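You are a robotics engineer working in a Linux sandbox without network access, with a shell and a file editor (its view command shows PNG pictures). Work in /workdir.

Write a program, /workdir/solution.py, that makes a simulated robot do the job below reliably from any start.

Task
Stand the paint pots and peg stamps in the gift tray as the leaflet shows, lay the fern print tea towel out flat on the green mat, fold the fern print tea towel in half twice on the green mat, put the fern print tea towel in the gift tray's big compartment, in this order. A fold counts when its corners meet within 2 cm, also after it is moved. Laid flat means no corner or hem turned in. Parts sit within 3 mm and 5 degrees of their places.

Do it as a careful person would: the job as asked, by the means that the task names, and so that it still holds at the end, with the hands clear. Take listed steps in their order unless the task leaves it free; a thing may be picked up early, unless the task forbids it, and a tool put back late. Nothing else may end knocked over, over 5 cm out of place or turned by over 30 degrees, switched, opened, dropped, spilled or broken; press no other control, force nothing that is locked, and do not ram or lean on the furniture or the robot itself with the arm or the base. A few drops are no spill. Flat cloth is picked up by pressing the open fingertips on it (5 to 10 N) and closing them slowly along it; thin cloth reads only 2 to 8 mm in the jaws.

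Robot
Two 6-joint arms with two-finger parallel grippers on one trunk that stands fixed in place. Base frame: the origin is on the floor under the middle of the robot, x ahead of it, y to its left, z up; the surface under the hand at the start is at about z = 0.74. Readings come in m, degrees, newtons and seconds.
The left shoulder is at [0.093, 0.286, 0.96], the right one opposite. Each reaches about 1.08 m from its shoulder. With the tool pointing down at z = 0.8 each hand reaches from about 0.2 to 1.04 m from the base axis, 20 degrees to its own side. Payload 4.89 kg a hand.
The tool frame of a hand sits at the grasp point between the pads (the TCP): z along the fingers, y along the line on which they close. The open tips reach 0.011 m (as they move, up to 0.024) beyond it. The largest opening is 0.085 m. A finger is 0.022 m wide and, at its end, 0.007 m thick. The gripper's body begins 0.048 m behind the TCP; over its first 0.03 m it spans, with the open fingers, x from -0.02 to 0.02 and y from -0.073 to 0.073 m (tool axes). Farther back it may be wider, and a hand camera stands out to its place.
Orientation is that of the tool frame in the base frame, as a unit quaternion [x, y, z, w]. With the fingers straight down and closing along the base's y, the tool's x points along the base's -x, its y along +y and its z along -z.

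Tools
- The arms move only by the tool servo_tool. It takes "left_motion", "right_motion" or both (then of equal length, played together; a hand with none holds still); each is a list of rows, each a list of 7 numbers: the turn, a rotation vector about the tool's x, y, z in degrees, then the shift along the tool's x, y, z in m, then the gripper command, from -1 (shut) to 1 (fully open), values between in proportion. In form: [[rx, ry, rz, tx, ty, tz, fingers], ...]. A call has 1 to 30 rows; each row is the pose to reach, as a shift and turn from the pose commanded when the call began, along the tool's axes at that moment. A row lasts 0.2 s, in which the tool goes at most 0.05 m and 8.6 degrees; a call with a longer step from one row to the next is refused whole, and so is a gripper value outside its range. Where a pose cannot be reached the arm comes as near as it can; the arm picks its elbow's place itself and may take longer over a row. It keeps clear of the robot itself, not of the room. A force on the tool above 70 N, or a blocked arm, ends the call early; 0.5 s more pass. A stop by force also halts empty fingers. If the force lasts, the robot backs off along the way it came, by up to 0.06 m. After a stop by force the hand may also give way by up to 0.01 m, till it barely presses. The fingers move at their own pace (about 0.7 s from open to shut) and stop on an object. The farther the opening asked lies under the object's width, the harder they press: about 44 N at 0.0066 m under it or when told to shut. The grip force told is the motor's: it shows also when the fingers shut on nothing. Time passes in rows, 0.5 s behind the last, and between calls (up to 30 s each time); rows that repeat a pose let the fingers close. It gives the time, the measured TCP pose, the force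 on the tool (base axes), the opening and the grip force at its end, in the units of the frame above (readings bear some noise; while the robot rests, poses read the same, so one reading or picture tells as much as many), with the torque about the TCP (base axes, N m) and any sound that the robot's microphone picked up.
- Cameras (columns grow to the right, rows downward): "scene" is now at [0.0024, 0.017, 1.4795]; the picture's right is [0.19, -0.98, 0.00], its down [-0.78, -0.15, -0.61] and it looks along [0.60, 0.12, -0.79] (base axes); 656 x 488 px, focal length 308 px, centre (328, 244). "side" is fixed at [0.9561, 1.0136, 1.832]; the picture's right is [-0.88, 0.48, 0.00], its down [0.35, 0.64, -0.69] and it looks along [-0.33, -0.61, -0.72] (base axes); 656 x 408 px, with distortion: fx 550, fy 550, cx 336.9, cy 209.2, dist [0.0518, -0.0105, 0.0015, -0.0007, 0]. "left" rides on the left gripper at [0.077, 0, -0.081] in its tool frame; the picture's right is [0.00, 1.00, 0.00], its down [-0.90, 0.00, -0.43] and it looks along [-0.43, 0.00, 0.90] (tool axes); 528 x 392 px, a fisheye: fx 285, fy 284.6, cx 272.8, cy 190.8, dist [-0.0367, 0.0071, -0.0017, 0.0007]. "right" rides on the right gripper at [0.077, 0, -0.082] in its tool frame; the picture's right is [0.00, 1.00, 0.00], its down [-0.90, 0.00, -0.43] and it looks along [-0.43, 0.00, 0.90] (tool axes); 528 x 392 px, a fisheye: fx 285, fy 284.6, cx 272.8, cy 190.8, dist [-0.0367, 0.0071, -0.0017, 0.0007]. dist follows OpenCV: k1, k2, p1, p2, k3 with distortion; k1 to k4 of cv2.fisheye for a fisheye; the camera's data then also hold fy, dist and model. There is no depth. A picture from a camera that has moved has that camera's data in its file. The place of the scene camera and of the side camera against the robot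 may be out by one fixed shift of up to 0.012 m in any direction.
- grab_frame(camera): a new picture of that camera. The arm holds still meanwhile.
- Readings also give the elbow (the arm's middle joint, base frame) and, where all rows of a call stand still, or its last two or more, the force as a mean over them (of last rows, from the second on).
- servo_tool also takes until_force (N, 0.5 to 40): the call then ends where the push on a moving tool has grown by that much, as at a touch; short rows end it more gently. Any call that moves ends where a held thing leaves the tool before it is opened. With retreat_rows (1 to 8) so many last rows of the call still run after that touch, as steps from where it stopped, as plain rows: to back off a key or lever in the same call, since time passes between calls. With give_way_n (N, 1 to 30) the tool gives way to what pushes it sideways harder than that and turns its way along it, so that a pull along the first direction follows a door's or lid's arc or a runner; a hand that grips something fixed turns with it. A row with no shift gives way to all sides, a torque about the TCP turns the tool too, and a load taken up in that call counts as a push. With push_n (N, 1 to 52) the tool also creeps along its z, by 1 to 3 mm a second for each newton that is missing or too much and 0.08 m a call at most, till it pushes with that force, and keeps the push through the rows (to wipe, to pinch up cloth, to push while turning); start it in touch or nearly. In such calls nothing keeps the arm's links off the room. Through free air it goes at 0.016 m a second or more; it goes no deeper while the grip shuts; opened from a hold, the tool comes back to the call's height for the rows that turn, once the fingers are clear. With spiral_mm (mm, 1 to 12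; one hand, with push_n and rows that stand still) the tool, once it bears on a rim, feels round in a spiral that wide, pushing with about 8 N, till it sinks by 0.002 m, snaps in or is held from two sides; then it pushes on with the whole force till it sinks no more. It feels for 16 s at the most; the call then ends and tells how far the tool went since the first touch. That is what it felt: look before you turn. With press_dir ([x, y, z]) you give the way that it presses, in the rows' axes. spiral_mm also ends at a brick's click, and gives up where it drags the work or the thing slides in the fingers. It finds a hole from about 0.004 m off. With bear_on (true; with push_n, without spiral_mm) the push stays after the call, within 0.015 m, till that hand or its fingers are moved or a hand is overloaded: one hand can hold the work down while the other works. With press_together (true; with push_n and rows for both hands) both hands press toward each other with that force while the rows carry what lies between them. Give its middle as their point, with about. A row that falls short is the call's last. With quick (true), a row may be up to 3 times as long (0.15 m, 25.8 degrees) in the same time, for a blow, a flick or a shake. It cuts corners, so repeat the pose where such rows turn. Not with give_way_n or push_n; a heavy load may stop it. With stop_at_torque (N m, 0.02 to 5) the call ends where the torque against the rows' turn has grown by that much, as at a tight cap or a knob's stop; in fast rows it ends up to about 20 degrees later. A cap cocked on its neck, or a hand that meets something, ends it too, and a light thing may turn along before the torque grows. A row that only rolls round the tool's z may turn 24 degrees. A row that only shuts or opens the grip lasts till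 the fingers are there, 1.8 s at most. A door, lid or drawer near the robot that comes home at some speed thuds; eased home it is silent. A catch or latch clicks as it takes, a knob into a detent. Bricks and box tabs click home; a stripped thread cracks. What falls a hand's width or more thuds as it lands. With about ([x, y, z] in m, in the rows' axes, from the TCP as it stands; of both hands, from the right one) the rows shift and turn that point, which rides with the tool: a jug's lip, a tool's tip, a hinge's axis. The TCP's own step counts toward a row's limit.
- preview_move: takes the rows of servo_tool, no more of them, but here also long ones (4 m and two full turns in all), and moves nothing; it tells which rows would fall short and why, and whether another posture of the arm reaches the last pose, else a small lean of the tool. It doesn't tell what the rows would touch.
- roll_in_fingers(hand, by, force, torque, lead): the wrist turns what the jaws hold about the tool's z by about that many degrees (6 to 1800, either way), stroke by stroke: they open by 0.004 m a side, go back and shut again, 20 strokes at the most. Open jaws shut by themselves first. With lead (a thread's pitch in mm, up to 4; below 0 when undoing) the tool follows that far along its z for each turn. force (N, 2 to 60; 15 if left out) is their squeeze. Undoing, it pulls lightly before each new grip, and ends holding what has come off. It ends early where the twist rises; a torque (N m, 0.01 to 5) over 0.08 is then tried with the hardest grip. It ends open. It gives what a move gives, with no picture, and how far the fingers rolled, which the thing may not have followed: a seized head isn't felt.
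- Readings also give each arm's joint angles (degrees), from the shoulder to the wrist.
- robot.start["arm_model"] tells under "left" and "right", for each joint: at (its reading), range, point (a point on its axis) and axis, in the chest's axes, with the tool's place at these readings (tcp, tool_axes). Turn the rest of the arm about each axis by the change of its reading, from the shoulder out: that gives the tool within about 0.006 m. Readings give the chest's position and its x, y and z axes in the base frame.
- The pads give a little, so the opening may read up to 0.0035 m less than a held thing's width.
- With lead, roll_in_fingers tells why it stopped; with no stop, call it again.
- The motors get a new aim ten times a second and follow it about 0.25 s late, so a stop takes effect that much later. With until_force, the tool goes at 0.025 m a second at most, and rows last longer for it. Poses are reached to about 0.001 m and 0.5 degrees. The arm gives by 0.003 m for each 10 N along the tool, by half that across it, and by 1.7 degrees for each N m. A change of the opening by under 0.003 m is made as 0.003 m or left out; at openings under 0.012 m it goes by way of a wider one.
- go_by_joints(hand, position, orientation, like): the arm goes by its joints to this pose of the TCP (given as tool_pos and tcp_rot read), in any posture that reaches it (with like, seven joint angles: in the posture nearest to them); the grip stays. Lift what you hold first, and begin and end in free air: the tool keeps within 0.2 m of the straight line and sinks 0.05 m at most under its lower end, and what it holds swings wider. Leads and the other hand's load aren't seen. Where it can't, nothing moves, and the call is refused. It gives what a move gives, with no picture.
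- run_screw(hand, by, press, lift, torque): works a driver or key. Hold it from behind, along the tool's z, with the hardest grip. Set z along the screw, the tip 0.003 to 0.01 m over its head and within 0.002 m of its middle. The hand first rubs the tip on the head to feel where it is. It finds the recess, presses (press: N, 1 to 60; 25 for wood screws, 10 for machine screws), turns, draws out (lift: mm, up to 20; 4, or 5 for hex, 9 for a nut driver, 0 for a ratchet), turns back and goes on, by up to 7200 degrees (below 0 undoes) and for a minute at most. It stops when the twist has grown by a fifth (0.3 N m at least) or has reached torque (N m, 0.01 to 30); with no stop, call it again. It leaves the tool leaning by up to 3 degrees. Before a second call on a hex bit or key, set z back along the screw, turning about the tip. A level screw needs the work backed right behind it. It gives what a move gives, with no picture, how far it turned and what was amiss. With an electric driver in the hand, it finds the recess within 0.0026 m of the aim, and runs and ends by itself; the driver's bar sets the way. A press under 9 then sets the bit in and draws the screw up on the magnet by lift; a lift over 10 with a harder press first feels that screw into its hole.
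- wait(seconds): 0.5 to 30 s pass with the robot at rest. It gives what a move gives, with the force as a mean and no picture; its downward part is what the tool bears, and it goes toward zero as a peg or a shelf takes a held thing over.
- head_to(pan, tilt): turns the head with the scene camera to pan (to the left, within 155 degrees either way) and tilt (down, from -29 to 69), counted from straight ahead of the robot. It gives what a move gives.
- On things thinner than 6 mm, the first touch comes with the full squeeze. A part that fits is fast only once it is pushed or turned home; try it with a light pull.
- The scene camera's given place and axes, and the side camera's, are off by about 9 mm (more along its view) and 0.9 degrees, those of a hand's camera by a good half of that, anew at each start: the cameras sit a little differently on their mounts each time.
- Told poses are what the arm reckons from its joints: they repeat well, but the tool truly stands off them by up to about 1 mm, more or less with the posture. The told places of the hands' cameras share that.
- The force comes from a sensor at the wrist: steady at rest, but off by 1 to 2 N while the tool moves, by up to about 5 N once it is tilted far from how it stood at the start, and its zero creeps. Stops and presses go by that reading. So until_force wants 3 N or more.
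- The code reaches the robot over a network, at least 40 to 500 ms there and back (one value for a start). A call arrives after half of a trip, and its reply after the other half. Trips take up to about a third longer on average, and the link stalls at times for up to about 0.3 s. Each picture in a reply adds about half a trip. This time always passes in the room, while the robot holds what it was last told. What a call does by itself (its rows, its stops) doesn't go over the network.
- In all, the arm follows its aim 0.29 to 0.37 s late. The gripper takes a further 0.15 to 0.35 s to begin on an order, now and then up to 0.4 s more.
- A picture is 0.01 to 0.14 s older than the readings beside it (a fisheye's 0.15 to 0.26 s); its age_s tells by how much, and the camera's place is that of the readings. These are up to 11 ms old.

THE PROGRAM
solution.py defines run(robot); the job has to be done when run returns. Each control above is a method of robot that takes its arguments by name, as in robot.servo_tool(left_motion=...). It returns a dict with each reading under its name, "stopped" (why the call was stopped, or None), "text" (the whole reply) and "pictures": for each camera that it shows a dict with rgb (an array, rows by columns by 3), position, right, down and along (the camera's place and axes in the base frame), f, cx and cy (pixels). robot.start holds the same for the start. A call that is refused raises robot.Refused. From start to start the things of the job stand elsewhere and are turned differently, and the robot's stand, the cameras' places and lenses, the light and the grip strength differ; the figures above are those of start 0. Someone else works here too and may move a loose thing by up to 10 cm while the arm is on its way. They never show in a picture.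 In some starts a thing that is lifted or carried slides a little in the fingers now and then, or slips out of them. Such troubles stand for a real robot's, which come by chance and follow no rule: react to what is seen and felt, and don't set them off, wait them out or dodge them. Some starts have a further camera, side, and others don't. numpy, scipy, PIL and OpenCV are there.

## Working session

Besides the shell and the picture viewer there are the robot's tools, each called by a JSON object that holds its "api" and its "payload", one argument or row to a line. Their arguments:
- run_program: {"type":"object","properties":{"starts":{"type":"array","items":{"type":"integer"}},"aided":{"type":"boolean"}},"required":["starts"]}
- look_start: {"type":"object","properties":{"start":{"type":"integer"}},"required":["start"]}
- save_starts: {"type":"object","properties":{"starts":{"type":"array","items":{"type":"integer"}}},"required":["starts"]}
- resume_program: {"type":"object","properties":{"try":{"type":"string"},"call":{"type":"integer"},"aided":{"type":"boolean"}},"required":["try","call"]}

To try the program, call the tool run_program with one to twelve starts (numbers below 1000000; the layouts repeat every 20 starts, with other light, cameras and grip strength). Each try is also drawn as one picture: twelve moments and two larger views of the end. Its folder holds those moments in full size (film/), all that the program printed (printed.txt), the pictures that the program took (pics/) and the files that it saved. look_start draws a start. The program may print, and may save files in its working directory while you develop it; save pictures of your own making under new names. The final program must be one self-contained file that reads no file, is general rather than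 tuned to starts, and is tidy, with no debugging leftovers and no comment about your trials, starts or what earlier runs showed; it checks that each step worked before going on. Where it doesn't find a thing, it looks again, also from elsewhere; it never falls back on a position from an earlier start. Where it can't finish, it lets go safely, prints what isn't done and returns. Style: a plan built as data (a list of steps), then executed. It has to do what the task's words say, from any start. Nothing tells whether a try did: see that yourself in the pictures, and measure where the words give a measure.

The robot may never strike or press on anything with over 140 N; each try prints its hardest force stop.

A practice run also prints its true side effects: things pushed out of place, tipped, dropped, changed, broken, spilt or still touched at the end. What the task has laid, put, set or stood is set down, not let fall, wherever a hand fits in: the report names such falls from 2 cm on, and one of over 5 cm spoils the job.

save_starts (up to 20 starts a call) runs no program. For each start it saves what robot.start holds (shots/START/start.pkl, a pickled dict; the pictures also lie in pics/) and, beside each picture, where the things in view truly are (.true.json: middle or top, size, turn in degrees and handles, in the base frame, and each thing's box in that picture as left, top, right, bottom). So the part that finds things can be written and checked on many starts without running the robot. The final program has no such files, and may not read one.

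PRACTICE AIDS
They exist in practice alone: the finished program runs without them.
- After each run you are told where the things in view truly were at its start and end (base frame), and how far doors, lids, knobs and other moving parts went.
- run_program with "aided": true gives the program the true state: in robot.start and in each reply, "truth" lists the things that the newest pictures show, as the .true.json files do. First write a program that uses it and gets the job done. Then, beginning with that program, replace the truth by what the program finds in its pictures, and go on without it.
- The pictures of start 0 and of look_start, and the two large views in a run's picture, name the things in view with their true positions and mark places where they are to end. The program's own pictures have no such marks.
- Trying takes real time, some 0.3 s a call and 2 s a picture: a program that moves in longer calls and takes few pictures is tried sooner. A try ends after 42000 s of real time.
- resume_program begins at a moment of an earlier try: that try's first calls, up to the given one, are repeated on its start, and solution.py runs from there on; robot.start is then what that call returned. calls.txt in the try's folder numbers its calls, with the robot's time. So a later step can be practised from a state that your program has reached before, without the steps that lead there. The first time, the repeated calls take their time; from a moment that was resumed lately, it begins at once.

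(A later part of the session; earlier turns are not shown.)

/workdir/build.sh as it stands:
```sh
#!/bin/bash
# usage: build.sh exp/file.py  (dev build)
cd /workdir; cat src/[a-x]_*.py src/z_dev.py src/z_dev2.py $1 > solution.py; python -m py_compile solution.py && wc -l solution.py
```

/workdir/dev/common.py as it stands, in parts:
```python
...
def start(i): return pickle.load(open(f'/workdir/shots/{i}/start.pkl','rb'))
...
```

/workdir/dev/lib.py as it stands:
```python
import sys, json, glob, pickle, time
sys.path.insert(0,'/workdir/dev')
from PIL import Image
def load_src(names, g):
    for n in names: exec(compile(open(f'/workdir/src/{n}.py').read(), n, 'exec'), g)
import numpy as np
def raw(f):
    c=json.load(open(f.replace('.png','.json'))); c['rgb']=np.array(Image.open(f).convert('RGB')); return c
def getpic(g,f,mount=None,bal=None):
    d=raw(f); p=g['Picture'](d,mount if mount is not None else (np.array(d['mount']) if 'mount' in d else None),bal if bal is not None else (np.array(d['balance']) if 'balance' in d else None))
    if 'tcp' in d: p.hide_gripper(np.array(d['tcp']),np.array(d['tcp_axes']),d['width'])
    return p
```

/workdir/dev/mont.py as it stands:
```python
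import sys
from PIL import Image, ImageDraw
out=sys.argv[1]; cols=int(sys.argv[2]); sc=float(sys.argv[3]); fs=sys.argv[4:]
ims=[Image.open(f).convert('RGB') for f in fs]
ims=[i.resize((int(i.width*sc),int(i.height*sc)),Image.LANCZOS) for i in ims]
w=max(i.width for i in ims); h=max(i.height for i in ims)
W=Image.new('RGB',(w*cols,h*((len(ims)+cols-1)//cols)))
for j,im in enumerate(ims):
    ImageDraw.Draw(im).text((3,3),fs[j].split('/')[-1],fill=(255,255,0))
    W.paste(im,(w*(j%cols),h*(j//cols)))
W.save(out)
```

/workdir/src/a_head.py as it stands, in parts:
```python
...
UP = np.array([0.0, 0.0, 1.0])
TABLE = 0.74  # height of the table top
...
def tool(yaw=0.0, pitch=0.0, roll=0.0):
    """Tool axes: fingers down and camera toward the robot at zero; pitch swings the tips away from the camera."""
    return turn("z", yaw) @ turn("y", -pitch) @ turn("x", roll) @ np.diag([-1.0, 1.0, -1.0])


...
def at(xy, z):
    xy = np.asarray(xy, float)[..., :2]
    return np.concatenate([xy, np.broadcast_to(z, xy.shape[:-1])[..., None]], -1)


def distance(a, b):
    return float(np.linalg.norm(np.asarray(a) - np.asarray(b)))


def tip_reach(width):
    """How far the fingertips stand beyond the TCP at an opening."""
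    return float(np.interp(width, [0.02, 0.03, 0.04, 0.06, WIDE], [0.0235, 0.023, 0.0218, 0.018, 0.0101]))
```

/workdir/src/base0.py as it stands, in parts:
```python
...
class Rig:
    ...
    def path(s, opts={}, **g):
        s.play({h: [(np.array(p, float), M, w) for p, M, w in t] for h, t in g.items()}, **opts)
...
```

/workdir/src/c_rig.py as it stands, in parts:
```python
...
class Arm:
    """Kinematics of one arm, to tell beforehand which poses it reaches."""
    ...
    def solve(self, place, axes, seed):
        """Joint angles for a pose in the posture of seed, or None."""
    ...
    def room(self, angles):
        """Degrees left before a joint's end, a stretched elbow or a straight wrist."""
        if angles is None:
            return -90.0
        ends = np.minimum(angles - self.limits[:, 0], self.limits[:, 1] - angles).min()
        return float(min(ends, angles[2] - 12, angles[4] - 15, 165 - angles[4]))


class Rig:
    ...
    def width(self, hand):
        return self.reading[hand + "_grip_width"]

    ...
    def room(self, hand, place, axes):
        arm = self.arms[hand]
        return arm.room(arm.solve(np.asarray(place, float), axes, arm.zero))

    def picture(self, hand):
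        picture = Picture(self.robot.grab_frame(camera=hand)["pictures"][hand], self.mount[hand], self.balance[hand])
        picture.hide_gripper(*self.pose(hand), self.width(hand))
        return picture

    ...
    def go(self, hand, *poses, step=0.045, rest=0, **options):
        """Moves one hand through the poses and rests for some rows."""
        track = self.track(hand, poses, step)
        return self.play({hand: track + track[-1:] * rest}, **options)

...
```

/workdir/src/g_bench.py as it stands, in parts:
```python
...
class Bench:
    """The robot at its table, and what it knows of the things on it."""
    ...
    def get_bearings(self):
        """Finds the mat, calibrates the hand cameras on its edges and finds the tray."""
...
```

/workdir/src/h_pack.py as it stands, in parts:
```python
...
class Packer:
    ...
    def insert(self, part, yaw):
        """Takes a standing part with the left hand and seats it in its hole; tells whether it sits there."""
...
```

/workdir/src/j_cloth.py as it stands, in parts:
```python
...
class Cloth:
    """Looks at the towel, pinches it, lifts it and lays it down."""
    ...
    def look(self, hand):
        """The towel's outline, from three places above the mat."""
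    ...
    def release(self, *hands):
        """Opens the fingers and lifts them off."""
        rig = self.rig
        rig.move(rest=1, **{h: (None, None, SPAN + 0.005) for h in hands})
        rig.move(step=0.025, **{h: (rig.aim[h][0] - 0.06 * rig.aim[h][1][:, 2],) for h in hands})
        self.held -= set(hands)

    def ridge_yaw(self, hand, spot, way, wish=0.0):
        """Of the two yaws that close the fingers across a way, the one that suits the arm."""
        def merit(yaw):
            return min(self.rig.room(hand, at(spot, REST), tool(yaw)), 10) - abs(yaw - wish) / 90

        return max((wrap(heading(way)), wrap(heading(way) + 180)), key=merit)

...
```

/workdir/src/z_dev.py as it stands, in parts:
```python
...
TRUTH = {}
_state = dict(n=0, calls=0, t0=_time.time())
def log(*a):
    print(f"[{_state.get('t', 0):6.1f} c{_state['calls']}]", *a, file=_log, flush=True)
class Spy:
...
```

{"api": "run_program", "payload": {
  "starts": [0,4,7,8,17,18],
  "aided": true
}}

```text
start 0: the program crashed; ended at 86 s after 45 calls; force stops 0; side effects: gift towel is still touched; picture: runs/017_start0/film.png
truly, at the start (base frame, m): gift tray middle [0.612, 0.49, 0.754], turned -98.0 degrees; teal fabric paint pot middle [0.612, -0.24, 0.771], turned -87.0 degrees; yellow fabric paint pot middle [0.47, -0.307, 0.771], turned 51.0 degrees; pink fabric paint pot middle [0.711, -0.329, 0.771], turned -5.0 degrees; blue fabric paint pot middle [0.679, -0.273, 0.771], turned -115.0 degrees; green peg stamp middle [0.555, -0.323, 0.771], turned 93.0 degrees; red peg stamp middle [0.611, -0.309, 0.771], turned 152.0 degrees; black peg stamp middle [0.55, -0.244, 0.771], turned 173.0 degrees; fern print tea towel middle [0.574, -0.001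, 0.761], its own corners [[0.685, 0.059, 0.75], [0.612, -0.033, 0.741], [0.479, -0.048, 0.741], [0.48, 0.116, 0.744]], 24% lying open; green mat top [0.575, 0.07, 0.74], turned -90.0 degrees; gift tray's big compartment top [0.552, 0.498, 0.745], turned -98.0 degrees; small parts board middle [0.584, -0.282, 0.744], turned -87.0 degrees; gift set leaflet middle [0.902, 0.068, 0.873], turned -89.0 degrees
truly, at the end (base frame, m): gift tray middle [0.612, 0.49, 0.754], turned -98.0 degrees; teal fabric paint pot middle [0.612, -0.24, 0.771], turned -87.0 degrees; yellow fabric paint pot middle [0.47, -0.307, 0.771], turned 51.0 degrees; pink fabric paint pot middle [0.711, -0.329, 0.771], turned -5.0 degrees; blue fabric paint pot middle [0.679, -0.273, 0.771], turned -115.0 degrees; green peg stamp middle [0.555, -0.323, 0.771], turned 93.0 degrees; red peg stamp middle [0.611, -0.309, 0.771], turned 152.0 degrees; black peg stamp middle [0.55, -0.244, 0.771], turned 173.0 degrees; fern print tea towel middle [0.586, 0.194, 0.899], its own corners [[0.539, 0.058, 0.741], [0.608, 0.181, 0.866], [0.591, 0.17, 1.125], [0.619, 0.329, 0.771]], 11% lying open; green mat top [0.575, 0.07, 0.74], turned -90.0 degrees; gift tray's big compartment top [0.552, 0.498, 0.745], turned -98.0 degrees; gift set leaflet middle [0.902, 0.068, 0.873], turned -89.0 degrees
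a hand didn't get there with the towel
Traceback (most recent call last):
  File "solution.py", line 1464, in run
    cloth.look(OTHER[hand])
    ~~~~~~~~~~^^^^^^^^^^^^^
  File "solution.py", line 1304, in look
    return Outline(pictures, mat)
  File "solution.py", line 1439, in _spy_outline
    _outline_init(self, pictures, mat); _state['o'] = _state.get('o', 0) + 1
    ~~~~~~~~~~~~~^^^^^^^^^^^^^^^^^^^^^
  File "solution.py", line 1230, in __init__
    raise Trouble("the towel isn't to be seen")
<run_path>.Trouble: the towel isn't to be seen

start 4: the program ran to its end; ended at 71 s after 44 calls; force stops 0; side effects: gift towel is still touched; picture: runs/017_start4/film.png
truly, at the start (base frame, m): gift tray middle [0.587, 0.496, 0.754], turned -75.0 degrees; teal fabric paint pot middle [0.572, -0.236, 0.771], turned -7.0 degrees; yellow fabric paint pot middle [0.462, -0.217, 0.771], turned -4.0 degrees; pink fabric paint pot middle [0.615, -0.414, 0.758], turned -3.0 degrees; blue fabric paint pot middle [0.68, -0.33, 0.771], turned -90.0 degrees; green peg stamp middle [0.564, -0.349, 0.771], turned -86.0 degrees; red peg stamp middle [0.68, -0.25, 0.771], turned 130.0 degrees; black peg stamp middle [0.611, -0.308, 0.771], turned -166.0 degrees; fern print tea towel middle [0.616, 0.024, 0.76], its own corners [[0.723, 0.07, 0.748], [0.658, -0.019, 0.741], [0.546, -0.062, 0.741], [0.553, 0.159, 0.741]], 24% lying open; green mat top [0.575, 0.07, 0.74], turned -90.0 degrees; gift tray's big compartment top [0.529, 0.48, 0.745], turned -75.0 degrees; small parts board middle [0.585, -0.29, 0.744], turned -90.0 degrees
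truly, at the end (base frame, m): gift tray middle [0.587, 0.496, 0.754], turned -75.0 degrees; teal fabric paint pot middle [0.572, -0.236, 0.771], turned -7.0 degrees; yellow fabric paint pot middle [0.462, -0.217, 0.771], turned -4.0 degrees; pink fabric paint pot middle [0.615, -0.414, 0.758], turned -3.0 degrees; blue fabric paint pot middle [0.68, -0.33, 0.771], turned -90.0 degrees; green peg stamp middle [0.564, -0.349, 0.771], turned -86.0 degrees; red peg stamp middle [0.68, -0.25, 0.771], turned 130.0 degrees; black peg stamp middle [0.611, -0.308, 0.771], turned -166.0 degrees; fern print tea towel middle [0.588, 0.109, 0.751], its own corners [[0.538, 0.04, 0.765], [0.592, -0.079, 0.751], [0.55, -0.031, 0.744], [0.547, 0.327, 0.741]], 32% lying open; green mat top [0.575, 0.07, 0.74], turned -90.0 degrees; gift tray's big compartment top [0.529, 0.48, 0.745], turned -75.0 degrees; small parts board middle [0.585, -0.29, 0.744], turned -90.0 degrees; gift set leaflet middle [0.93, 0.107, 0.873], turned -89.0 degrees
the towel isn't in the fingers
t 70.8 real 219

start 7: the program ran to its end; ended at 47 s after 30 calls; force stops 0; side effects: gift towel is still touched; picture: runs/017_start7/film.png
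truly, at the start (base frame, m): gift tray middle [0.734, 0.566, 0.754], turned 127.0 degrees; teal fabric paint pot middle [0.715, -0.302, 0.771], turned -99.0 degrees; yellow fabric paint pot middle [0.58, -0.334, 0.771], turned -135.0 degrees; pink fabric paint pot middle [0.577, -0.232, 0.771], turned -84.0 degrees; blue fabric paint pot middle [0.761, -0.367, 0.771], turned 17.0 degrees; green peg stamp middle [0.657, -0.354, 0.771], turned -16.0 degrees; red peg stamp middle [0.761, -0.235, 0.771], turned -138.0 degrees; black peg stamp middle [0.656, -0.263, 0.771], turned 1.0 degrees; fern print tea towel middle [0.668, 0.006, 0.758], its own corners [[0.771, 0.07, 0.753], [0.707, -0.028, 0.741], [0.635, -0.099, 0.741], [0.66, 0.118, 0.765]], 26% lying open; green mat top [0.675, 0.07, 0.74], turned -90.0 degrees; gift tray's big compartment top [0.782, 0.601, 0.745], turned 127.0 degrees; small parts board middle [0.685, -0.29, 0.744], turned -90.0 degrees
truly, at the end (base frame, m): gift tray middle [0.734, 0.566, 0.754], turned 127.0 degrees; teal fabric paint pot middle [0.715, -0.302, 0.771], turned -99.0 degrees; yellow fabric paint pot middle [0.58, -0.334, 0.771], turned -135.0 degrees; pink fabric paint pot middle [0.577, -0.232, 0.771], turned -84.0 degrees; blue fabric paint pot middle [0.761, -0.367, 0.771], turned 17.0 degrees; green peg stamp middle [0.657, -0.354, 0.771], turned -16.0 degrees; red peg stamp middle [0.761, -0.235, 0.771], turned -138.0 degrees; black peg stamp middle [0.656, -0.263, 0.771], turned 1.0 degrees; fern print tea towel middle [0.673, -0.068, 0.907], its own corners [[0.692, -0.107, 0.896], [0.672, -0.025, 0.741], [0.638, -0.146, 0.756], [0.678, -0.063, 1.168]], 13% lying open; green mat top [0.675, 0.07, 0.74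], turned -90.0 degrees; gift tray's big compartment top [0.782, 0.601, 0.745], turned 127.0 degrees; small parts board middle [0.685, -0.29, 0.744], turned -90.0 degrees
a hand didn't get there with the towel
t 46.1 real 106

start 8: the program ran to its end; ended at 49 s after 33 calls; force stops 0; side effects: none; picture: runs/017_start8/film.png
truly, at the start (base frame, m): gift tray middle [0.841, 0.408, 0.754], turned 87.0 degrees; teal fabric paint pot middle [0.815, -0.35, 0.771], turned -90.0 degrees; yellow fabric paint pot middle [0.676, -0.521, 0.758], turned 177.0 degrees; pink fabric paint pot middle [0.611, -0.338, 0.758], turned -92.0 degrees; blue fabric paint pot middle [0.848, -0.469, 0.771], turned 28.0 degrees; green peg stamp middle [0.789, -0.444, 0.771], turned 111.0 degrees; red peg stamp middle [0.88, -0.35, 0.771], turned 130.0 degrees; black peg stamp middle [0.748, -0.339, 0.771], turned 160.0 degrees; fern print tea towel middle [0.756, -0.104, 0.759], its own corners [[0.861, -0.022, 0.758], [0.814, -0.134, 0.741], [0.706, -0.188, 0.741], [0.668, 0.026, 0.741]], 31% lying open; green mat top [0.775, -0.03, 0.74], turned -90.0 degrees; gift tray's big compartment top [0.901, 0.405, 0.745], turned 87.0 degrees; small parts board middle [0.785, -0.39, 0.744], turned -90.0 degrees
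truly, at the end (base frame, m): gift tray middle [0.841, 0.408, 0.754], turned 87.0 degrees; teal fabric paint pot middle [0.815, -0.35, 0.771], turned -90.0 degrees; yellow fabric paint pot middle [0.676, -0.521, 0.758], turned 177.0 degrees; pink fabric paint pot middle [0.611, -0.338, 0.758], turned -92.0 degrees; blue fabric paint pot middle [0.848, -0.469, 0.771], turned 28.0 degrees; green peg stamp middle [0.789, -0.444, 0.771], turned 111.0 degrees; red peg stamp middle [0.88, -0.35, 0.771], turned 130.0 degrees; black peg stamp middle [0.748, -0.339, 0.771], turned 160.0 degrees; fern print tea towel middle [0.756, -0.104, 0.759], its own corners [[0.862, -0.022, 0.758], [0.814, -0.134, 0.741], [0.706, -0.188, 0.741], [0.674, 0.03, 0.742]], 31% lying open; green mat top [0.775, -0.03, 0.74], turned -90.0 degrees; gift tray's big compartment top [0.901, 0.405, 0.745], turned 87.0 degrees; small parts board middle [0.785, -0.39, 0.744], turned -90.0 degrees; gift set leaflet middle [1.13, -0.016, 0.873], turned -91.0 degrees
a hand didn't get there with the towel
t 48.5 real 81

start 17: the program ran to its end; ended at 49 s after 31 calls; force stops 0; side effects: gift towel is still touched; picture: runs/017_start17/film.png
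truly, at the start (base frame, m): gift tray middle [0.775, 0.519, 0.754], turned 101.0 degrees; teal fabric paint pot middle [0.765, -0.25, 0.771], turned -90.0 degrees; yellow fabric paint pot middle [0.563, -0.394, 0.758], turned -59.0 degrees; pink fabric paint pot middle [0.617, -0.161, 0.758], turned -4.0 degrees; blue fabric paint pot middle [0.799, -0.335, 0.771], turned -15.0 degrees; green peg stamp middle [0.736, -0.312, 0.771], turned -105.0 degrees; red peg stamp middle [0.7, -0.365, 0.771], turned 138.0 degrees; black peg stamp middle [0.703, -0.25, 0.771], turned 170.0 degrees; fern print tea towel middle [0.703, 0.005, 0.756], its own corners [[0.804, 0.092, 0.741], [0.76, -0.022, 0.741], [0.616, -0.08, 0.741], [0.645, 0.094, 0.753]], 31% lying open; green mat top [0.725, 0.07, 0.74], turned -90.0 degrees; gift tray's big compartment top [0.834, 0.531, 0.745], turned 101.0 degrees; small parts board middle [0.735, -0.29, 0.744], turned -90.0 degrees
truly, at the end (base frame, m): gift tray middle [0.775, 0.519, 0.754], turned 101.0 degrees; teal fabric paint pot middle [0.765, -0.25, 0.771], turned -90.0 degrees; yellow fabric paint pot middle [0.563, -0.394, 0.758], turned -59.0 degrees; pink fabric paint pot middle [0.617, -0.161, 0.758], turned -4.0 degrees; blue fabric paint pot middle [0.799, -0.335, 0.771], turned -15.0 degrees; green peg stamp middle [0.736, -0.312, 0.771], turned -105.0 degrees; red peg stamp middle [0.7, -0.365, 0.771], turned 138.0 degrees; black peg stamp middle [0.703, -0.25, 0.771], turned 170.0 degrees; fern print tea towel middle [0.686, 0.157, 0.911], its own corners [[0.764, 0.148, 0.741], [0.667, 0.132, 0.826], [0.699, 0.075, 1.008], [0.603, 0.143, 0.81]], 11% lying open; green mat top [0.725, 0.07, 0.74], turned -90.0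 degrees; gift tray's big compartment top [0.834, 0.531, 0.745], turned 101.0 degrees; gift set leaflet middle [1.046, 0.075, 0.873], turned -89.0 degrees
a hand didn't get there with the towel
t 49.0 real 113

start 18: the program ran to its end; ended at 41 s after 29 calls; force stops 0; side effects: gift towel is still touched; picture: runs/017_start18/film.png
truly, at the start (base frame, m): gift tray middle [0.708, 0.36, 0.754], turned -86.0 degrees; teal fabric paint pot middle [0.715, -0.4, 0.771], turned -90.0 degrees; yellow fabric paint pot middle [0.598, -0.47, 0.771], turned -37.0 degrees; pink fabric paint pot middle [0.511, -0.397, 0.758], turned -92.0 degrees; blue fabric paint pot middle [0.718, -0.452, 0.771], turned 87.0 degrees; green peg stamp middle [0.691, -0.508, 0.771], turned -92.0 degrees; red peg stamp middle [0.78, -0.4, 0.771], turned 130.0 degrees; black peg stamp middle [0.653, -0.4, 0.771], turned 170.0 degrees; fern print tea towel middle [0.67, -0.13, 0.759], its own corners [[0.783, -0.069, 0.755], [0.721, -0.169, 0.741], [0.631, -0.229, 0.741], [0.614, -0.003, 0.741]], 26% lying open; green mat top [0.675, -0.08, 0.74], turned -90.0 degrees; gift tray's big compartment top [0.649, 0.356, 0.745], turned -86.0 degrees; small parts board middle [0.685, -0.44, 0.744], turned -90.0 degrees
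truly, at the end (base frame, m): gift tray middle [0.708, 0.36, 0.754], turned -86.0 degrees; teal fabric paint pot middle [0.715, -0.4, 0.771], turned -90.0 degrees; yellow fabric paint pot middle [0.598, -0.47, 0.771], turned -37.0 degrees; pink fabric paint pot middle [0.511, -0.397, 0.758], turned -92.0 degrees; blue fabric paint pot middle [0.718, -0.452, 0.771], turned 87.0 degrees; green peg stamp middle [0.691, -0.508, 0.771], turned -92.0 degrees; red peg stamp middle [0.78, -0.4, 0.771], turned 130.0 degrees; black peg stamp middle [0.653, -0.4, 0.771], turned 170.0 degrees; fern print tea towel middle [0.67, -0.13, 0.759], its own corners [[0.783, -0.069, 0.755], [0.721, -0.169, 0.741], [0.631, -0.229, 0.741], [0.616, 0.002, 0.748]], 25% lying open; green mat top [0.675, -0.08, 0.74], turned -90.0 degrees; gift tray's big compartment top [0.649, 0.356, 0.745], turned -86.0 degrees; gift set leaflet middle [1.02, -0.034, 0.873], turned -82.0 degrees; small parts board middle [0.685, -0.44, 0.744], turned -90.0 degrees
the towel isn't in the fingers
t 40.8 real 102
```

```bash
cd /workdir && for s in 0 4 7 8 17 18; do echo == $s; grep -v '  pic' runs/017_start$s/log.txt | cut -c1-250; done; python dev/mont.py dev/m.png 3 1 runs/017_start{0,4,7,8,17,18}/o01.png
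```

```text
== 0
[  15.1 c12] mat [574.7  70.5] 0.09443856692764775 [189.4 259. ]
[  27.7 c19] o01 area 0.32 [3.2, 4.7, 4.9, 5.0] T [[685, 59, 750], [612, -33, 741], [479, -48, 741], [480, 116, 744]] open 0.24 top 0.818 sides [118, 134, 164, 213]
[  27.7 c19] pinch (left, [484.4  91.5], arr(3, 3))
[  43.0 c23]    held {'left': (0.0076, [1.1, 1.4, 7.5])} 
[  43.0 c23] trail (left, [ 467.2 -884.2])
[  47.5 c24]    held {'left': (0.0076, [0.2, 0.0, 0.1])} 
[  52.6 c25]    held {'left': (0.0076, [0.0, -0.1, 0.8])} 
[  59.8 c31] o02 area 0.47 [2.5, 2.6, 3.2, 4.2] T [[525, 35, 781], [542, -35, 754], [693, -47, 744], [590, 315, 750]] open 0.35 top 0.788 sides [77, 152, 376, 289]
[  67.5 c34] pinch (right, [676.4 -26.8], arr(3, 3))
[  77.1 c38]    held {'right': (0.0025, [-1.9, -0.6, 8.3])} 
[  77.1 c38] trail (right, [ 83.5 996.5])
[  80.8 c39]    held {'right': (0.0025, [0.8, -0.2, -0.7])} fell short
[  80.8 c39] trail TROUBLE a hand didn't get there with the towel
== 4
[  12.9 c12] mat [575.3  70.6] 0.1014810716160979 [189.3 259.3]
[  23.6 c19] o01 area 0.32 [1.6, 2.6, 2.6, 3.4] T [[723, 70, 748], [658, -19, 741], [546, -62, 741], [553, 159, 741]] open 0.24 top 0.808 sides [110, 120, 221, 192]
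[  23.6 c19] pinch (left, [546.2 136.1], arr(3, 3))
[  33.0 c23]    held {'left': (0.0032, [1.0, -1.4, 7.0])} 
[  33.0 c23] trail (left, [-214.2 -976.8])
[  37.3 c24]    held {'left': (0.0032, [-0.1, 0.0, -0.6])} 
[  42.2 c25]    held {'left': (0.0032, [-0.1, -0.1, 0.5])} 
[  48.3 c31] o02 area 0.42 [1.1, 1.5, 2.0, 2.9] T [[536, 43, 764], [591, -74, 750], [548, -28, 743], [571, 326, 744]] open 0.32 top 0.777 sides [130, 63, 355, 286]
[  54.9 c34] pinch (right, [591.6 -48.3], arr(3, 3))
[  63.7 c38]    held {'right': (0.0, [-1.2, 1.5, 6.8])} 
[  63.7 c38] pinch TROUBLE the towel isn't in the fingers
[  70.8 c44] o03 area 0.45 [2.1, 2.1, 3.6, 5.1] T [[538, 40, 765], [592, -79, 751], [550, -31, 744], [547, 327, 741]] open 0.32 top 0.777 sides [131, 64, 358, 288]
== 7
[  15.3 c12] mat [675.   69.9] 0.14612329629588777 [190.  260.1]
[  28.0 c19] o01 area 0.35 [3.3, 3.7, 4.1, 4.9] T [[771, 70, 753], [707, -28, 741], [635, -99, 741], [660, 118, 765]] open 0.26 top 0.82 sides [118, 101, 220, 122]
[  28.0 c19] pinch (left, [638.1 106.1], arr(3, 3))
[  37.5 c23]    held {'left': (0.0105, [-0.1, -1.2, 6.9])} 
[  37.5 c23] trail (left, [-666.2 -745.7])
[  41.4 c24]    held {'left': (0.0099, [0.4, 0.5, -0.1])} fell short
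[  41.4 c24] trail TROUBLE a hand didn't get there with the towel
[  46.1 c30] o02 area 0.76 [1.0, 2.7, 2.7, 2.8] T [[692, -107, 896], [672, -25, 741], [638, -146, 756], [678, -63, 1168]] open 0.13 top 1.168 sides [176, 127, 422, 276]
== 8
[  15.2 c15] mat [774.9 -30.5] 0.03084173507536679 [190.  260.3]
[  26.2 c22] o01 area 0.41 [0.3, 4.8, 8.0, 8.2] T [[861, -22, 758], [814, -134, 741], [706, -188, 741], [668, 26, 741]] open 0.31 top 0.818 sides [123, 121, 217, 200]
[  26.2 c22] pinch (left, [671.6   2. ], arr(3, 3))
[  40.6 c26]    held {'left': (0.0014, [0.5, 0.9, 5.7])} 
[  40.6 c26] trail (left, [ 127.3 -991.9])
[  43.9 c27]    held {'left': (0.0007, [-0.3, -0.3, -0.2])} fell short
[  43.9 c27] trail TROUBLE a hand didn't get there with the towel
[  48.5 c33] o02 area 0.42 [1.0, 1.1, 1.4, 2.1] T [[862, -22, 758], [814, -134, 741], [706, -188, 741], [674, 30, 742]] open 0.31 top 0.817 sides [123, 121, 220, 196]
== 17
[  14.1 c12] mat [725.6  69.4] -0.15663801006869768 [189.7 259.6]
[  26.1 c19] o01 area 0.41 [1.3, 1.6, 3.4, 4.3] T [[804, 92, 741], [760, -22, 741], [616, -80, 741], [645, 94, 753]] open 0.31 top 0.811 sides [122, 155, 177, 159]
[  30.1 c20] pinch (right, [ 673.8 -127.8], arr(3, 3))
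[  40.1 c24]    held {'right': (0.0023, [-1.7, -0.8, 6.6])} 
[  40.1 c24] trail (right, [144.3 989.5])
[  43.7 c25]    held {'right': (0.002, [-0.2, 0.0, 0.2])} fell short
[  43.7 c25] trail TROUBLE a hand didn't get there with the towel
[  49.0 c31] o02 area 0.33 [3.1, 6.4, 7.4, 8.0] T [[764, 148, 741], [667, 132, 826], [699, 75, 1008], [603, 143, 810]] open 0.11 top 1.098 sides [130, 193, 230, 175]
== 18
[  12.9 c12] mat [674.4 -80.4] -0.010799329948367097 [189.6 260.1]
[  24.1 c19] o01 area 0.34 [0.8, 2.1, 4.3, 7.5] T [[783, -69, 755], [721, -169, 741], [631, -229, 741], [614, -3, 741]] open 0.26 top 0.813 sides [118, 108, 227, 182]
[  24.1 c19] pinch (left, [612.9 -29.4], arr(3, 3))
[  34.2 c23]    held {'left': (0.0, [-1.2, 1.4, 8.7])} 
[  34.2 c23] pinch TROUBLE the towel isn't in the fingers
[  40.8 c29] o02 area 0.34 [3.6, 4.2, 4.9, 5.6] T [[783, -69, 755], [721, -169, 741], [631, -229, 741], [616, 2, 748]] open 0.25 top 0.813 sides [118, 108, 232, 182]
```

View /workdir/dev/m.png

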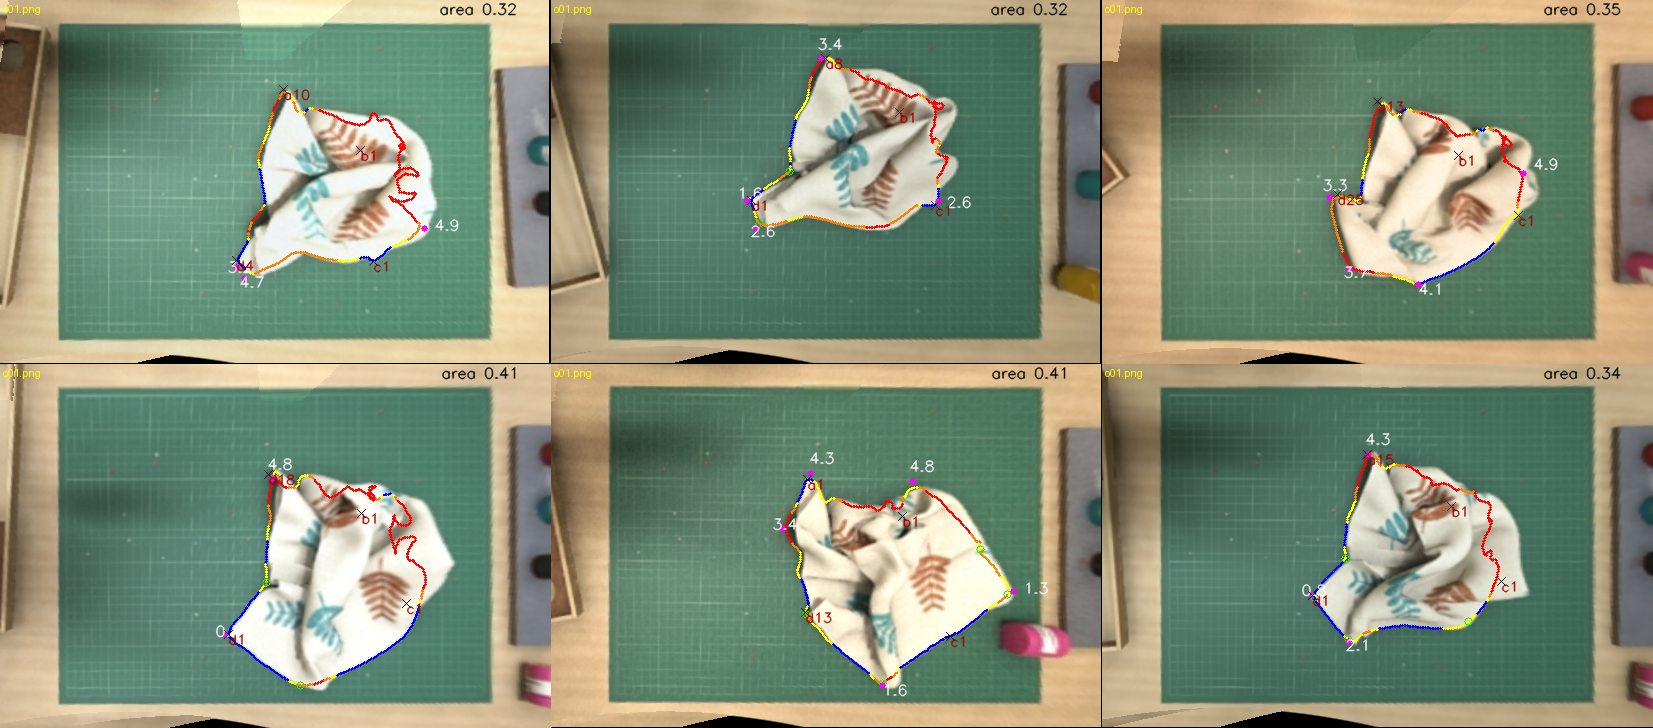

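```bash
cd /workdir && cat runs/017_start18/calls.txt | cut -c1-260 | sed -n 18,26p; python dev/mont.py dev/m.png 3 1 runs/017_start0/o02.png runs/017_start4/o02.png runs/017_start4/o03.png runs/017_start18/o02.png runs/017_start8/o02.png; python - <<'EOF'
import sys; sys.path.insert(0,'/workdir/dev')
from lib import *; from common import *
g={}; load_src(['a_head','b_camera','c_rig'],g); globals().update(g)
s=start(0); arm=Arm(s['arm_model']['left'], s['chest position'])
print(arm.limits.tolist(), arm.zero, arm.points.round(3).tolist())
for z in (1.05,1.15,1.22):
  for y in (-0.2,0.0,0.15):
    print(z,y,[ (x,[int(arm.room(arm.solve(np.array([x,y,z]),tool(yaw,p),arm.zero))) for yaw,p in ((0,0),(-90,0),(90,0),(0,30),(-45,30))]) for x in (0.55,0.65,0.75)])
EOF
```

```text
18 24.1 s servo_tool
19 24.1 s grab_frame
20 28.0 s servo_tool
21 29.5 s servo_tool
22 30.6 s servo_tool
23 34.2 s servo_tool
24 36.6 s servo_tool
25 36.7 s grab_frame
26 38.7 s servo_tool
[[-170.0, 170.0], [-95.0, 112.0], [2.0, 164.0], [-66.0, 273.0], [-170.0, 170.0], [-175.0, 175.0]] [-13.97 -15.02 111.03  95.93  89.93 -13.85] [[0.06, 0.42, 0.0], [0.093, 0.286, 0.0], [-0.045, 0.387, 0.41], [0.333, 0.481, 0.369], [0.364, 0.358, 0.369], [0.461, 0.381, 0.269]]
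1.05 -0.2 [(0.55, [32, 32, 32, 52, 68]), (0.65, [-5, -5, -5, 43, 54]), (0.75, [-90, -90, -90, 20, 34])]
1.05 0.0 [(0.55, [67, 67, 56, 58, 57]), (0.65, [51, 51, 51, 60, 63]), (0.75, [26, 26, 26, 61, 61])]
1.05 0.15 [(0.55, [69, 69, 69, 47, 45]), (0.65, [67, 67, 67, 60, 56]), (0.75, [47, 47, 47, 68, 56])]
1.15 -0.2 [(0.55, [8, 8, 8, 45, 58]), (0.65, [-90, -90, -90, 29, 42]), (0.75, [-90, -90, -90, -90, 17])]
1.15 0.0 [(0.55, [54, 54, 54, 58, 65]), (0.65, [35, 35, 35, 60, 63]), (0.75, [-90, -90, -90, 49, 53])]
1.15 0.15 [(0.55, [69, 69, 69, 58, 57]), (0.65, [53, 53, 53, 67, 56]), (0.75, [30, 30, 30, 66, 56])]
1.22 -0.2 [(0.55, [-90, -90, -90, 33, 47]), (0.65, [-90, -90, -90, 11, 30]), (0.75, [-90, -90, -90, -90, -90])]
1.22 0.0 [(0.55, [41, 41, 41, 58, 65]), (0.65, [16, 16, 16, 56, 61]), (0.75, [-90, -90, -90, 38, 42])]
1.22 0.15 [(0.55, [57, 58, 57, 65, 57]), (0.65, [40, 40, 40, 67, 56]), (0.75, [8, 8, 8, 56, 55])]
```

View /workdir/dev/m.png

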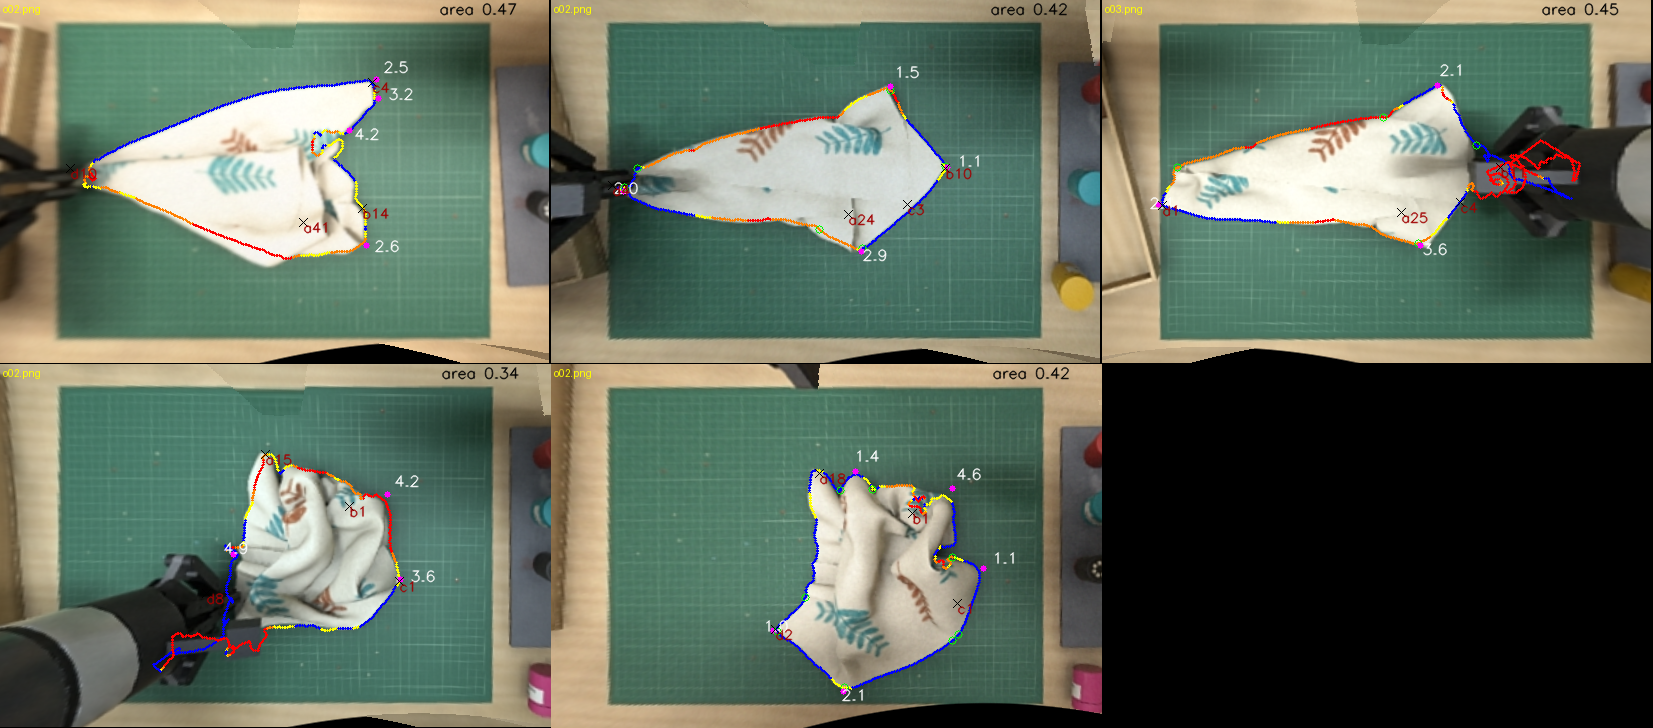

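```bash
cd /workdir && cat > exp/t2.py <<'EOF'
def run(robot):
    bench = Bench(Spy(robot)); cloth = Cloth(bench); rig = bench.rig
    rng = np.random.default_rng(int(robot.start['pictures']['scene']['rgb'].astype(np.int64).sum()))
    bench.get_bearings(); hand = 'left'
    for k in range(8):
        o = cloth.look(hand)
        d = np.array(TRUTH['fern print tea towel']['own_corners'][3][:2])
        c = min(o.corners, key=lambda c: distance(c.tip, d))
        span = rng.choice([0.03, 0.04, 0.05]); mode = rng.choice(['diag', 'edge', 'edge']); push = rng.choice([5, 8, 10]); steps = rng.choice([1, 4, 8])
        way = rng.choice([1, -1])
        if mode == 'diag':
            spot, ridge = c.tip + (span / 2 + 0.016) * c.inward, c.inward
        else:
            spot, ridge = c.tip + (span / 2 + 0.009) * c.edges[way] + 0.013 * c.edges[-way], c.edges[-way]
        axes = tool(cloth.ridge_yaw(hand, spot, ridge)); place = at(spot, TABLE + tip_reach(span))
        rig.go(hand, (place + 0.1 * UP, axes, span), (place + 0.003 * UP,))
        rig.go(hand, (None,), rest=1, push_n=push); a = rig.picture(hand); t0 = _state['t']
        rig.go(hand, *[(None, None, w) for w in np.linspace(span, 0, steps + 1)[1:]], rest=1, push_n=push)
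        t1 = _state['t']; w0 = rig.width(hand); b = rig.picture(hand)
        rig.go(hand, (place + 0.05 * UP,), (place + 0.005 * UP - at(0.006 * c.inward, 0),), step=0.02)
        log('RESULT', mode, way, 'span', span, 'push', push, 'steps', steps, 'flaw %.1f' % c.flaw, 'tiperr %.1f' % (1000 * distance(c.tip, d)), 'time %.1f' % (t1 - t0), 'w', w0, rig.width(hand), a.name, b.name)
        cloth.release(hand)
    print('t', _state['t'], 'real', round(_time.time() - _state['t0']))
EOF
./build.sh exp/t2.py
```

```text
1471 solution.py
```

{"api": "run_program", "payload": {
  "starts": [8,28,48,68],
  "aided": true
}}

```text
start 8: the program ran to its end; ended at 198 s after 135 calls; force stops 0; side effects: none; picture: runs/018_start8/film.png
truly, at the start (base frame, m): gift tray middle [0.841, 0.408, 0.754], turned 87.0 degrees; teal fabric paint pot middle [0.815, -0.35, 0.771], turned -90.0 degrees; yellow fabric paint pot middle [0.676, -0.521, 0.758], turned 177.0 degrees; pink fabric paint pot middle [0.611, -0.338, 0.758], turned -92.0 degrees; blue fabric paint pot middle [0.848, -0.469, 0.771], turned 28.0 degrees; green peg stamp middle [0.789, -0.444, 0.771], turned 111.0 degrees; red peg stamp middle [0.88, -0.35, 0.771], turned 130.0 degrees; black peg stamp middle [0.748, -0.339, 0.771], turned 160.0 degrees; fern print tea towel middle [0.756, -0.104, 0.759], its own corners [[0.861, -0.022, 0.758], [0.814, -0.134, 0.741], [0.706, -0.188, 0.741], [0.668, 0.026, 0.741]], 31% lying open; green mat top [0.775, -0.03, 0.74], turned -90.0 degrees; gift tray's big compartment top [0.901, 0.405, 0.745], turned 87.0 degrees; small parts board middle [0.785, -0.39, 0.744], turned -90.0 degrees
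truly, at the end (base frame, m): gift tray middle [0.841, 0.408, 0.754], turned 87.0 degrees; teal fabric paint pot middle [0.815, -0.35, 0.771], turned -90.0 degrees; yellow fabric paint pot middle [0.676, -0.521, 0.758], turned 177.0 degrees; pink fabric paint pot middle [0.611, -0.338, 0.758], turned -92.0 degrees; blue fabric paint pot middle [0.848, -0.469, 0.771], turned 28.0 degrees; green peg stamp middle [0.789, -0.444, 0.771], turned 111.0 degrees; red peg stamp middle [0.88, -0.35, 0.771], turned 130.0 degrees; black peg stamp middle [0.748, -0.339, 0.771], turned 160.0 degrees; fern print tea towel middle [0.75, -0.087, 0.758], its own corners [[0.87, -0.034, 0.758], [0.814, -0.135, 0.741], [0.703, -0.187, 0.741], [0.66, 0.09, 0.741]], 37% lying open; green mat top [0.775, -0.03, 0.74], turned -90.0 degrees; gift tray's big compartment top [0.901, 0.405, 0.745], turned 87.0 degrees; small parts board middle [0.785, -0.39, 0.744], turned -90.0 degrees
t 198.4 real 461

start 28: the program ran to its end; ended at 217 s after 132 calls; force stops 0; side effects: none; picture: runs/018_start28/film.png
truly, at the start (base frame, m): gift tray middle [0.841, 0.408, 0.754], turned 87.0 degrees; teal fabric paint pot middle [0.815, -0.35, 0.771], turned -90.0 degrees; yellow fabric paint pot middle [0.676, -0.521, 0.758], turned 177.0 degrees; pink fabric paint pot middle [0.611, -0.338, 0.758], turned -92.0 degrees; blue fabric paint pot middle [0.848, -0.469, 0.771], turned 28.0 degrees; green peg stamp middle [0.789, -0.444, 0.771], turned 111.0 degrees; red peg stamp middle [0.88, -0.35, 0.771], turned 130.0 degrees; black peg stamp middle [0.748, -0.339, 0.771], turned 160.0 degrees; fern print tea towel middle [0.756, -0.104, 0.759], its own corners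 [[0.861, -0.022, 0.758], [0.814, -0.134, 0.741], [0.706, -0.188, 0.741], [0.668, 0.026, 0.741]], 31% lying open; green mat top [0.775, -0.03, 0.74], turned -90.0 degrees; gift tray's big compartment top [0.901, 0.405, 0.745], turned 87.0 degrees; small parts board middle [0.785, -0.39, 0.744], turned -90.0 degrees
truly, at the end (base frame, m): gift tray middle [0.841, 0.408, 0.754], turned 87.0 degrees; teal fabric paint pot middle [0.815, -0.35, 0.771], turned -90.0 degrees; yellow fabric paint pot middle [0.676, -0.521, 0.758], turned 177.0 degrees; pink fabric paint pot middle [0.611, -0.338, 0.758], turned -92.0 degrees; blue fabric paint pot middle [0.848, -0.469, 0.771], turned 28.0 degrees; green peg stamp middle [0.789, -0.444, 0.771], turned 111.0 degrees; red peg stamp middle [0.88, -0.35, 0.771], turned 130.0 degrees; black peg stamp middle [0.748, -0.339, 0.771], turned 160.0 degrees; fern print tea towel middle [0.738, -0.076, 0.757], its own corners [[0.862, -0.035, 0.742], [0.813, -0.134, 0.741], [0.694, -0.185, 0.741], [0.616, 0.049, 0.741]], 40% lying open; green mat top [0.775, -0.03, 0.74], turned -90.0 degrees; gift tray's big compartment top [0.901, 0.405, 0.745], turned 87.0 degrees; small parts board middle [0.785, -0.39, 0.744], turned -90.0 degrees
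t 216.6 real 563

start 48: the program ran to its end; ended at 204 s after 132 calls; force stops 0; side effects: none; picture: runs/018_start48/film.png
truly, at the start (base frame, m): gift tray middle [0.841, 0.408, 0.754], turned 87.0 degrees; teal fabric paint pot middle [0.815, -0.35, 0.771], turned -90.0 degrees; yellow fabric paint pot middle [0.676, -0.521, 0.758], turned 177.0 degrees; pink fabric paint pot middle [0.611, -0.338, 0.758], turned -92.0 degrees; blue fabric paint pot middle [0.848, -0.469, 0.771], turned 28.0 degrees; green peg stamp middle [0.789, -0.444, 0.771], turned 111.0 degrees; red peg stamp middle [0.88, -0.35, 0.771], turned 130.0 degrees; black peg stamp middle [0.748, -0.339, 0.771], turned 160.0 degrees; fern print tea towel middle [0.756, -0.104, 0.759], its own corners [[0.861, -0.022, 0.758], [0.814, -0.134, 0.741], [0.706, -0.188, 0.741], [0.668, 0.026, 0.741]], 31% lying open; green mat top [0.775, -0.03, 0.74], turned -90.0 degrees; gift tray's big compartment top [0.901, 0.405, 0.745], turned 87.0 degrees; small parts board middle [0.785, -0.39, 0.744], turned -90.0 degrees
truly, at the end (base frame, m): gift tray middle [0.841, 0.408, 0.754], turned 87.0 degrees; teal fabric paint pot middle [0.815, -0.35, 0.771], turned -90.0 degrees; yellow fabric paint pot middle [0.676, -0.521, 0.758], turned 177.0 degrees; pink fabric paint pot middle [0.611, -0.338, 0.758], turned -92.0 degrees; blue fabric paint pot middle [0.848, -0.469, 0.771], turned 28.0 degrees; green peg stamp middle [0.789, -0.444, 0.771], turned 111.0 degrees; red peg stamp middle [0.88, -0.35, 0.771], turned 130.0 degrees; black peg stamp middle [0.748, -0.339, 0.771], turned 160.0 degrees; fern print tea towel middle [0.741, -0.078, 0.757], its own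 corners [[0.866, -0.039, 0.751], [0.814, -0.134, 0.741], [0.702, -0.187, 0.741], [0.615, 0.075, 0.741]], 40% lying open; green mat top [0.775, -0.03, 0.74], turned -90.0 degrees; gift tray's big compartment top [0.901, 0.405, 0.745], turned 87.0 degrees; small parts board middle [0.785, -0.39, 0.744], turned -90.0 degrees
t 204.4 real 550

start 68: the program ran to its end; ended at 256 s after 132 calls; force stops 0; side effects: none; picture: runs/018_start68/film.png
truly, at the start (base frame, m): gift tray middle [0.841, 0.408, 0.754], turned 87.0 degrees; teal fabric paint pot middle [0.815, -0.35, 0.771], turned -90.0 degrees; yellow fabric paint pot middle [0.676, -0.521, 0.758], turned 177.0 degrees; pink fabric paint pot middle [0.611, -0.338, 0.758], turned -92.0 degrees; blue fabric paint pot middle [0.848, -0.469, 0.771], turned 28.0 degrees; green peg stamp middle [0.789, -0.444, 0.771], turned 111.0 degrees; red peg stamp middle [0.88, -0.35, 0.771], turned 130.0 degrees; black peg stamp middle [0.748, -0.339, 0.771], turned 160.0 degrees; fern print tea towel middle [0.756, -0.104, 0.759], its own corners [[0.861, -0.022, 0.758], [0.814, -0.134, 0.741], [0.706, -0.188, 0.741], [0.668, 0.026, 0.741]], 31% lying open; green mat top [0.775, -0.03, 0.74], turned -90.0 degrees; gift tray's big compartment top [0.901, 0.405, 0.745], turned 87.0 degrees; small parts board middle [0.785, -0.39, 0.744], turned -90.0 degrees
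truly, at the end (base frame, m): gift tray middle [0.841, 0.408, 0.754], turned 87.0 degrees; teal fabric paint pot middle [0.815, -0.35, 0.771], turned -90.0 degrees; yellow fabric paint pot middle [0.676, -0.521, 0.758], turned 177.0 degrees; pink fabric paint pot middle [0.611, -0.338, 0.758], turned -92.0 degrees; blue fabric paint pot middle [0.848, -0.469, 0.771], turned 28.0 degrees; green peg stamp middle [0.789, -0.444, 0.771], turned 111.0 degrees; red peg stamp middle [0.88, -0.35, 0.771], turned 130.0 degrees; black peg stamp middle [0.748, -0.339, 0.771], turned 160.0 degrees; fern print tea towel middle [0.738, -0.08, 0.757], its own corners [[0.857, -0.029, 0.742], [0.814, -0.134, 0.741], [0.704, -0.188, 0.741], [0.601, 0.078, 0.742]], 41% lying open; green mat top [0.775, -0.03, 0.74], turned -90.0 degrees; gift tray's big compartment top [0.901, 0.405, 0.745], turned 87.0 degrees; small parts board middle [0.785, -0.39, 0.744], turned -90.0 degrees
t 256.1 real 614
```

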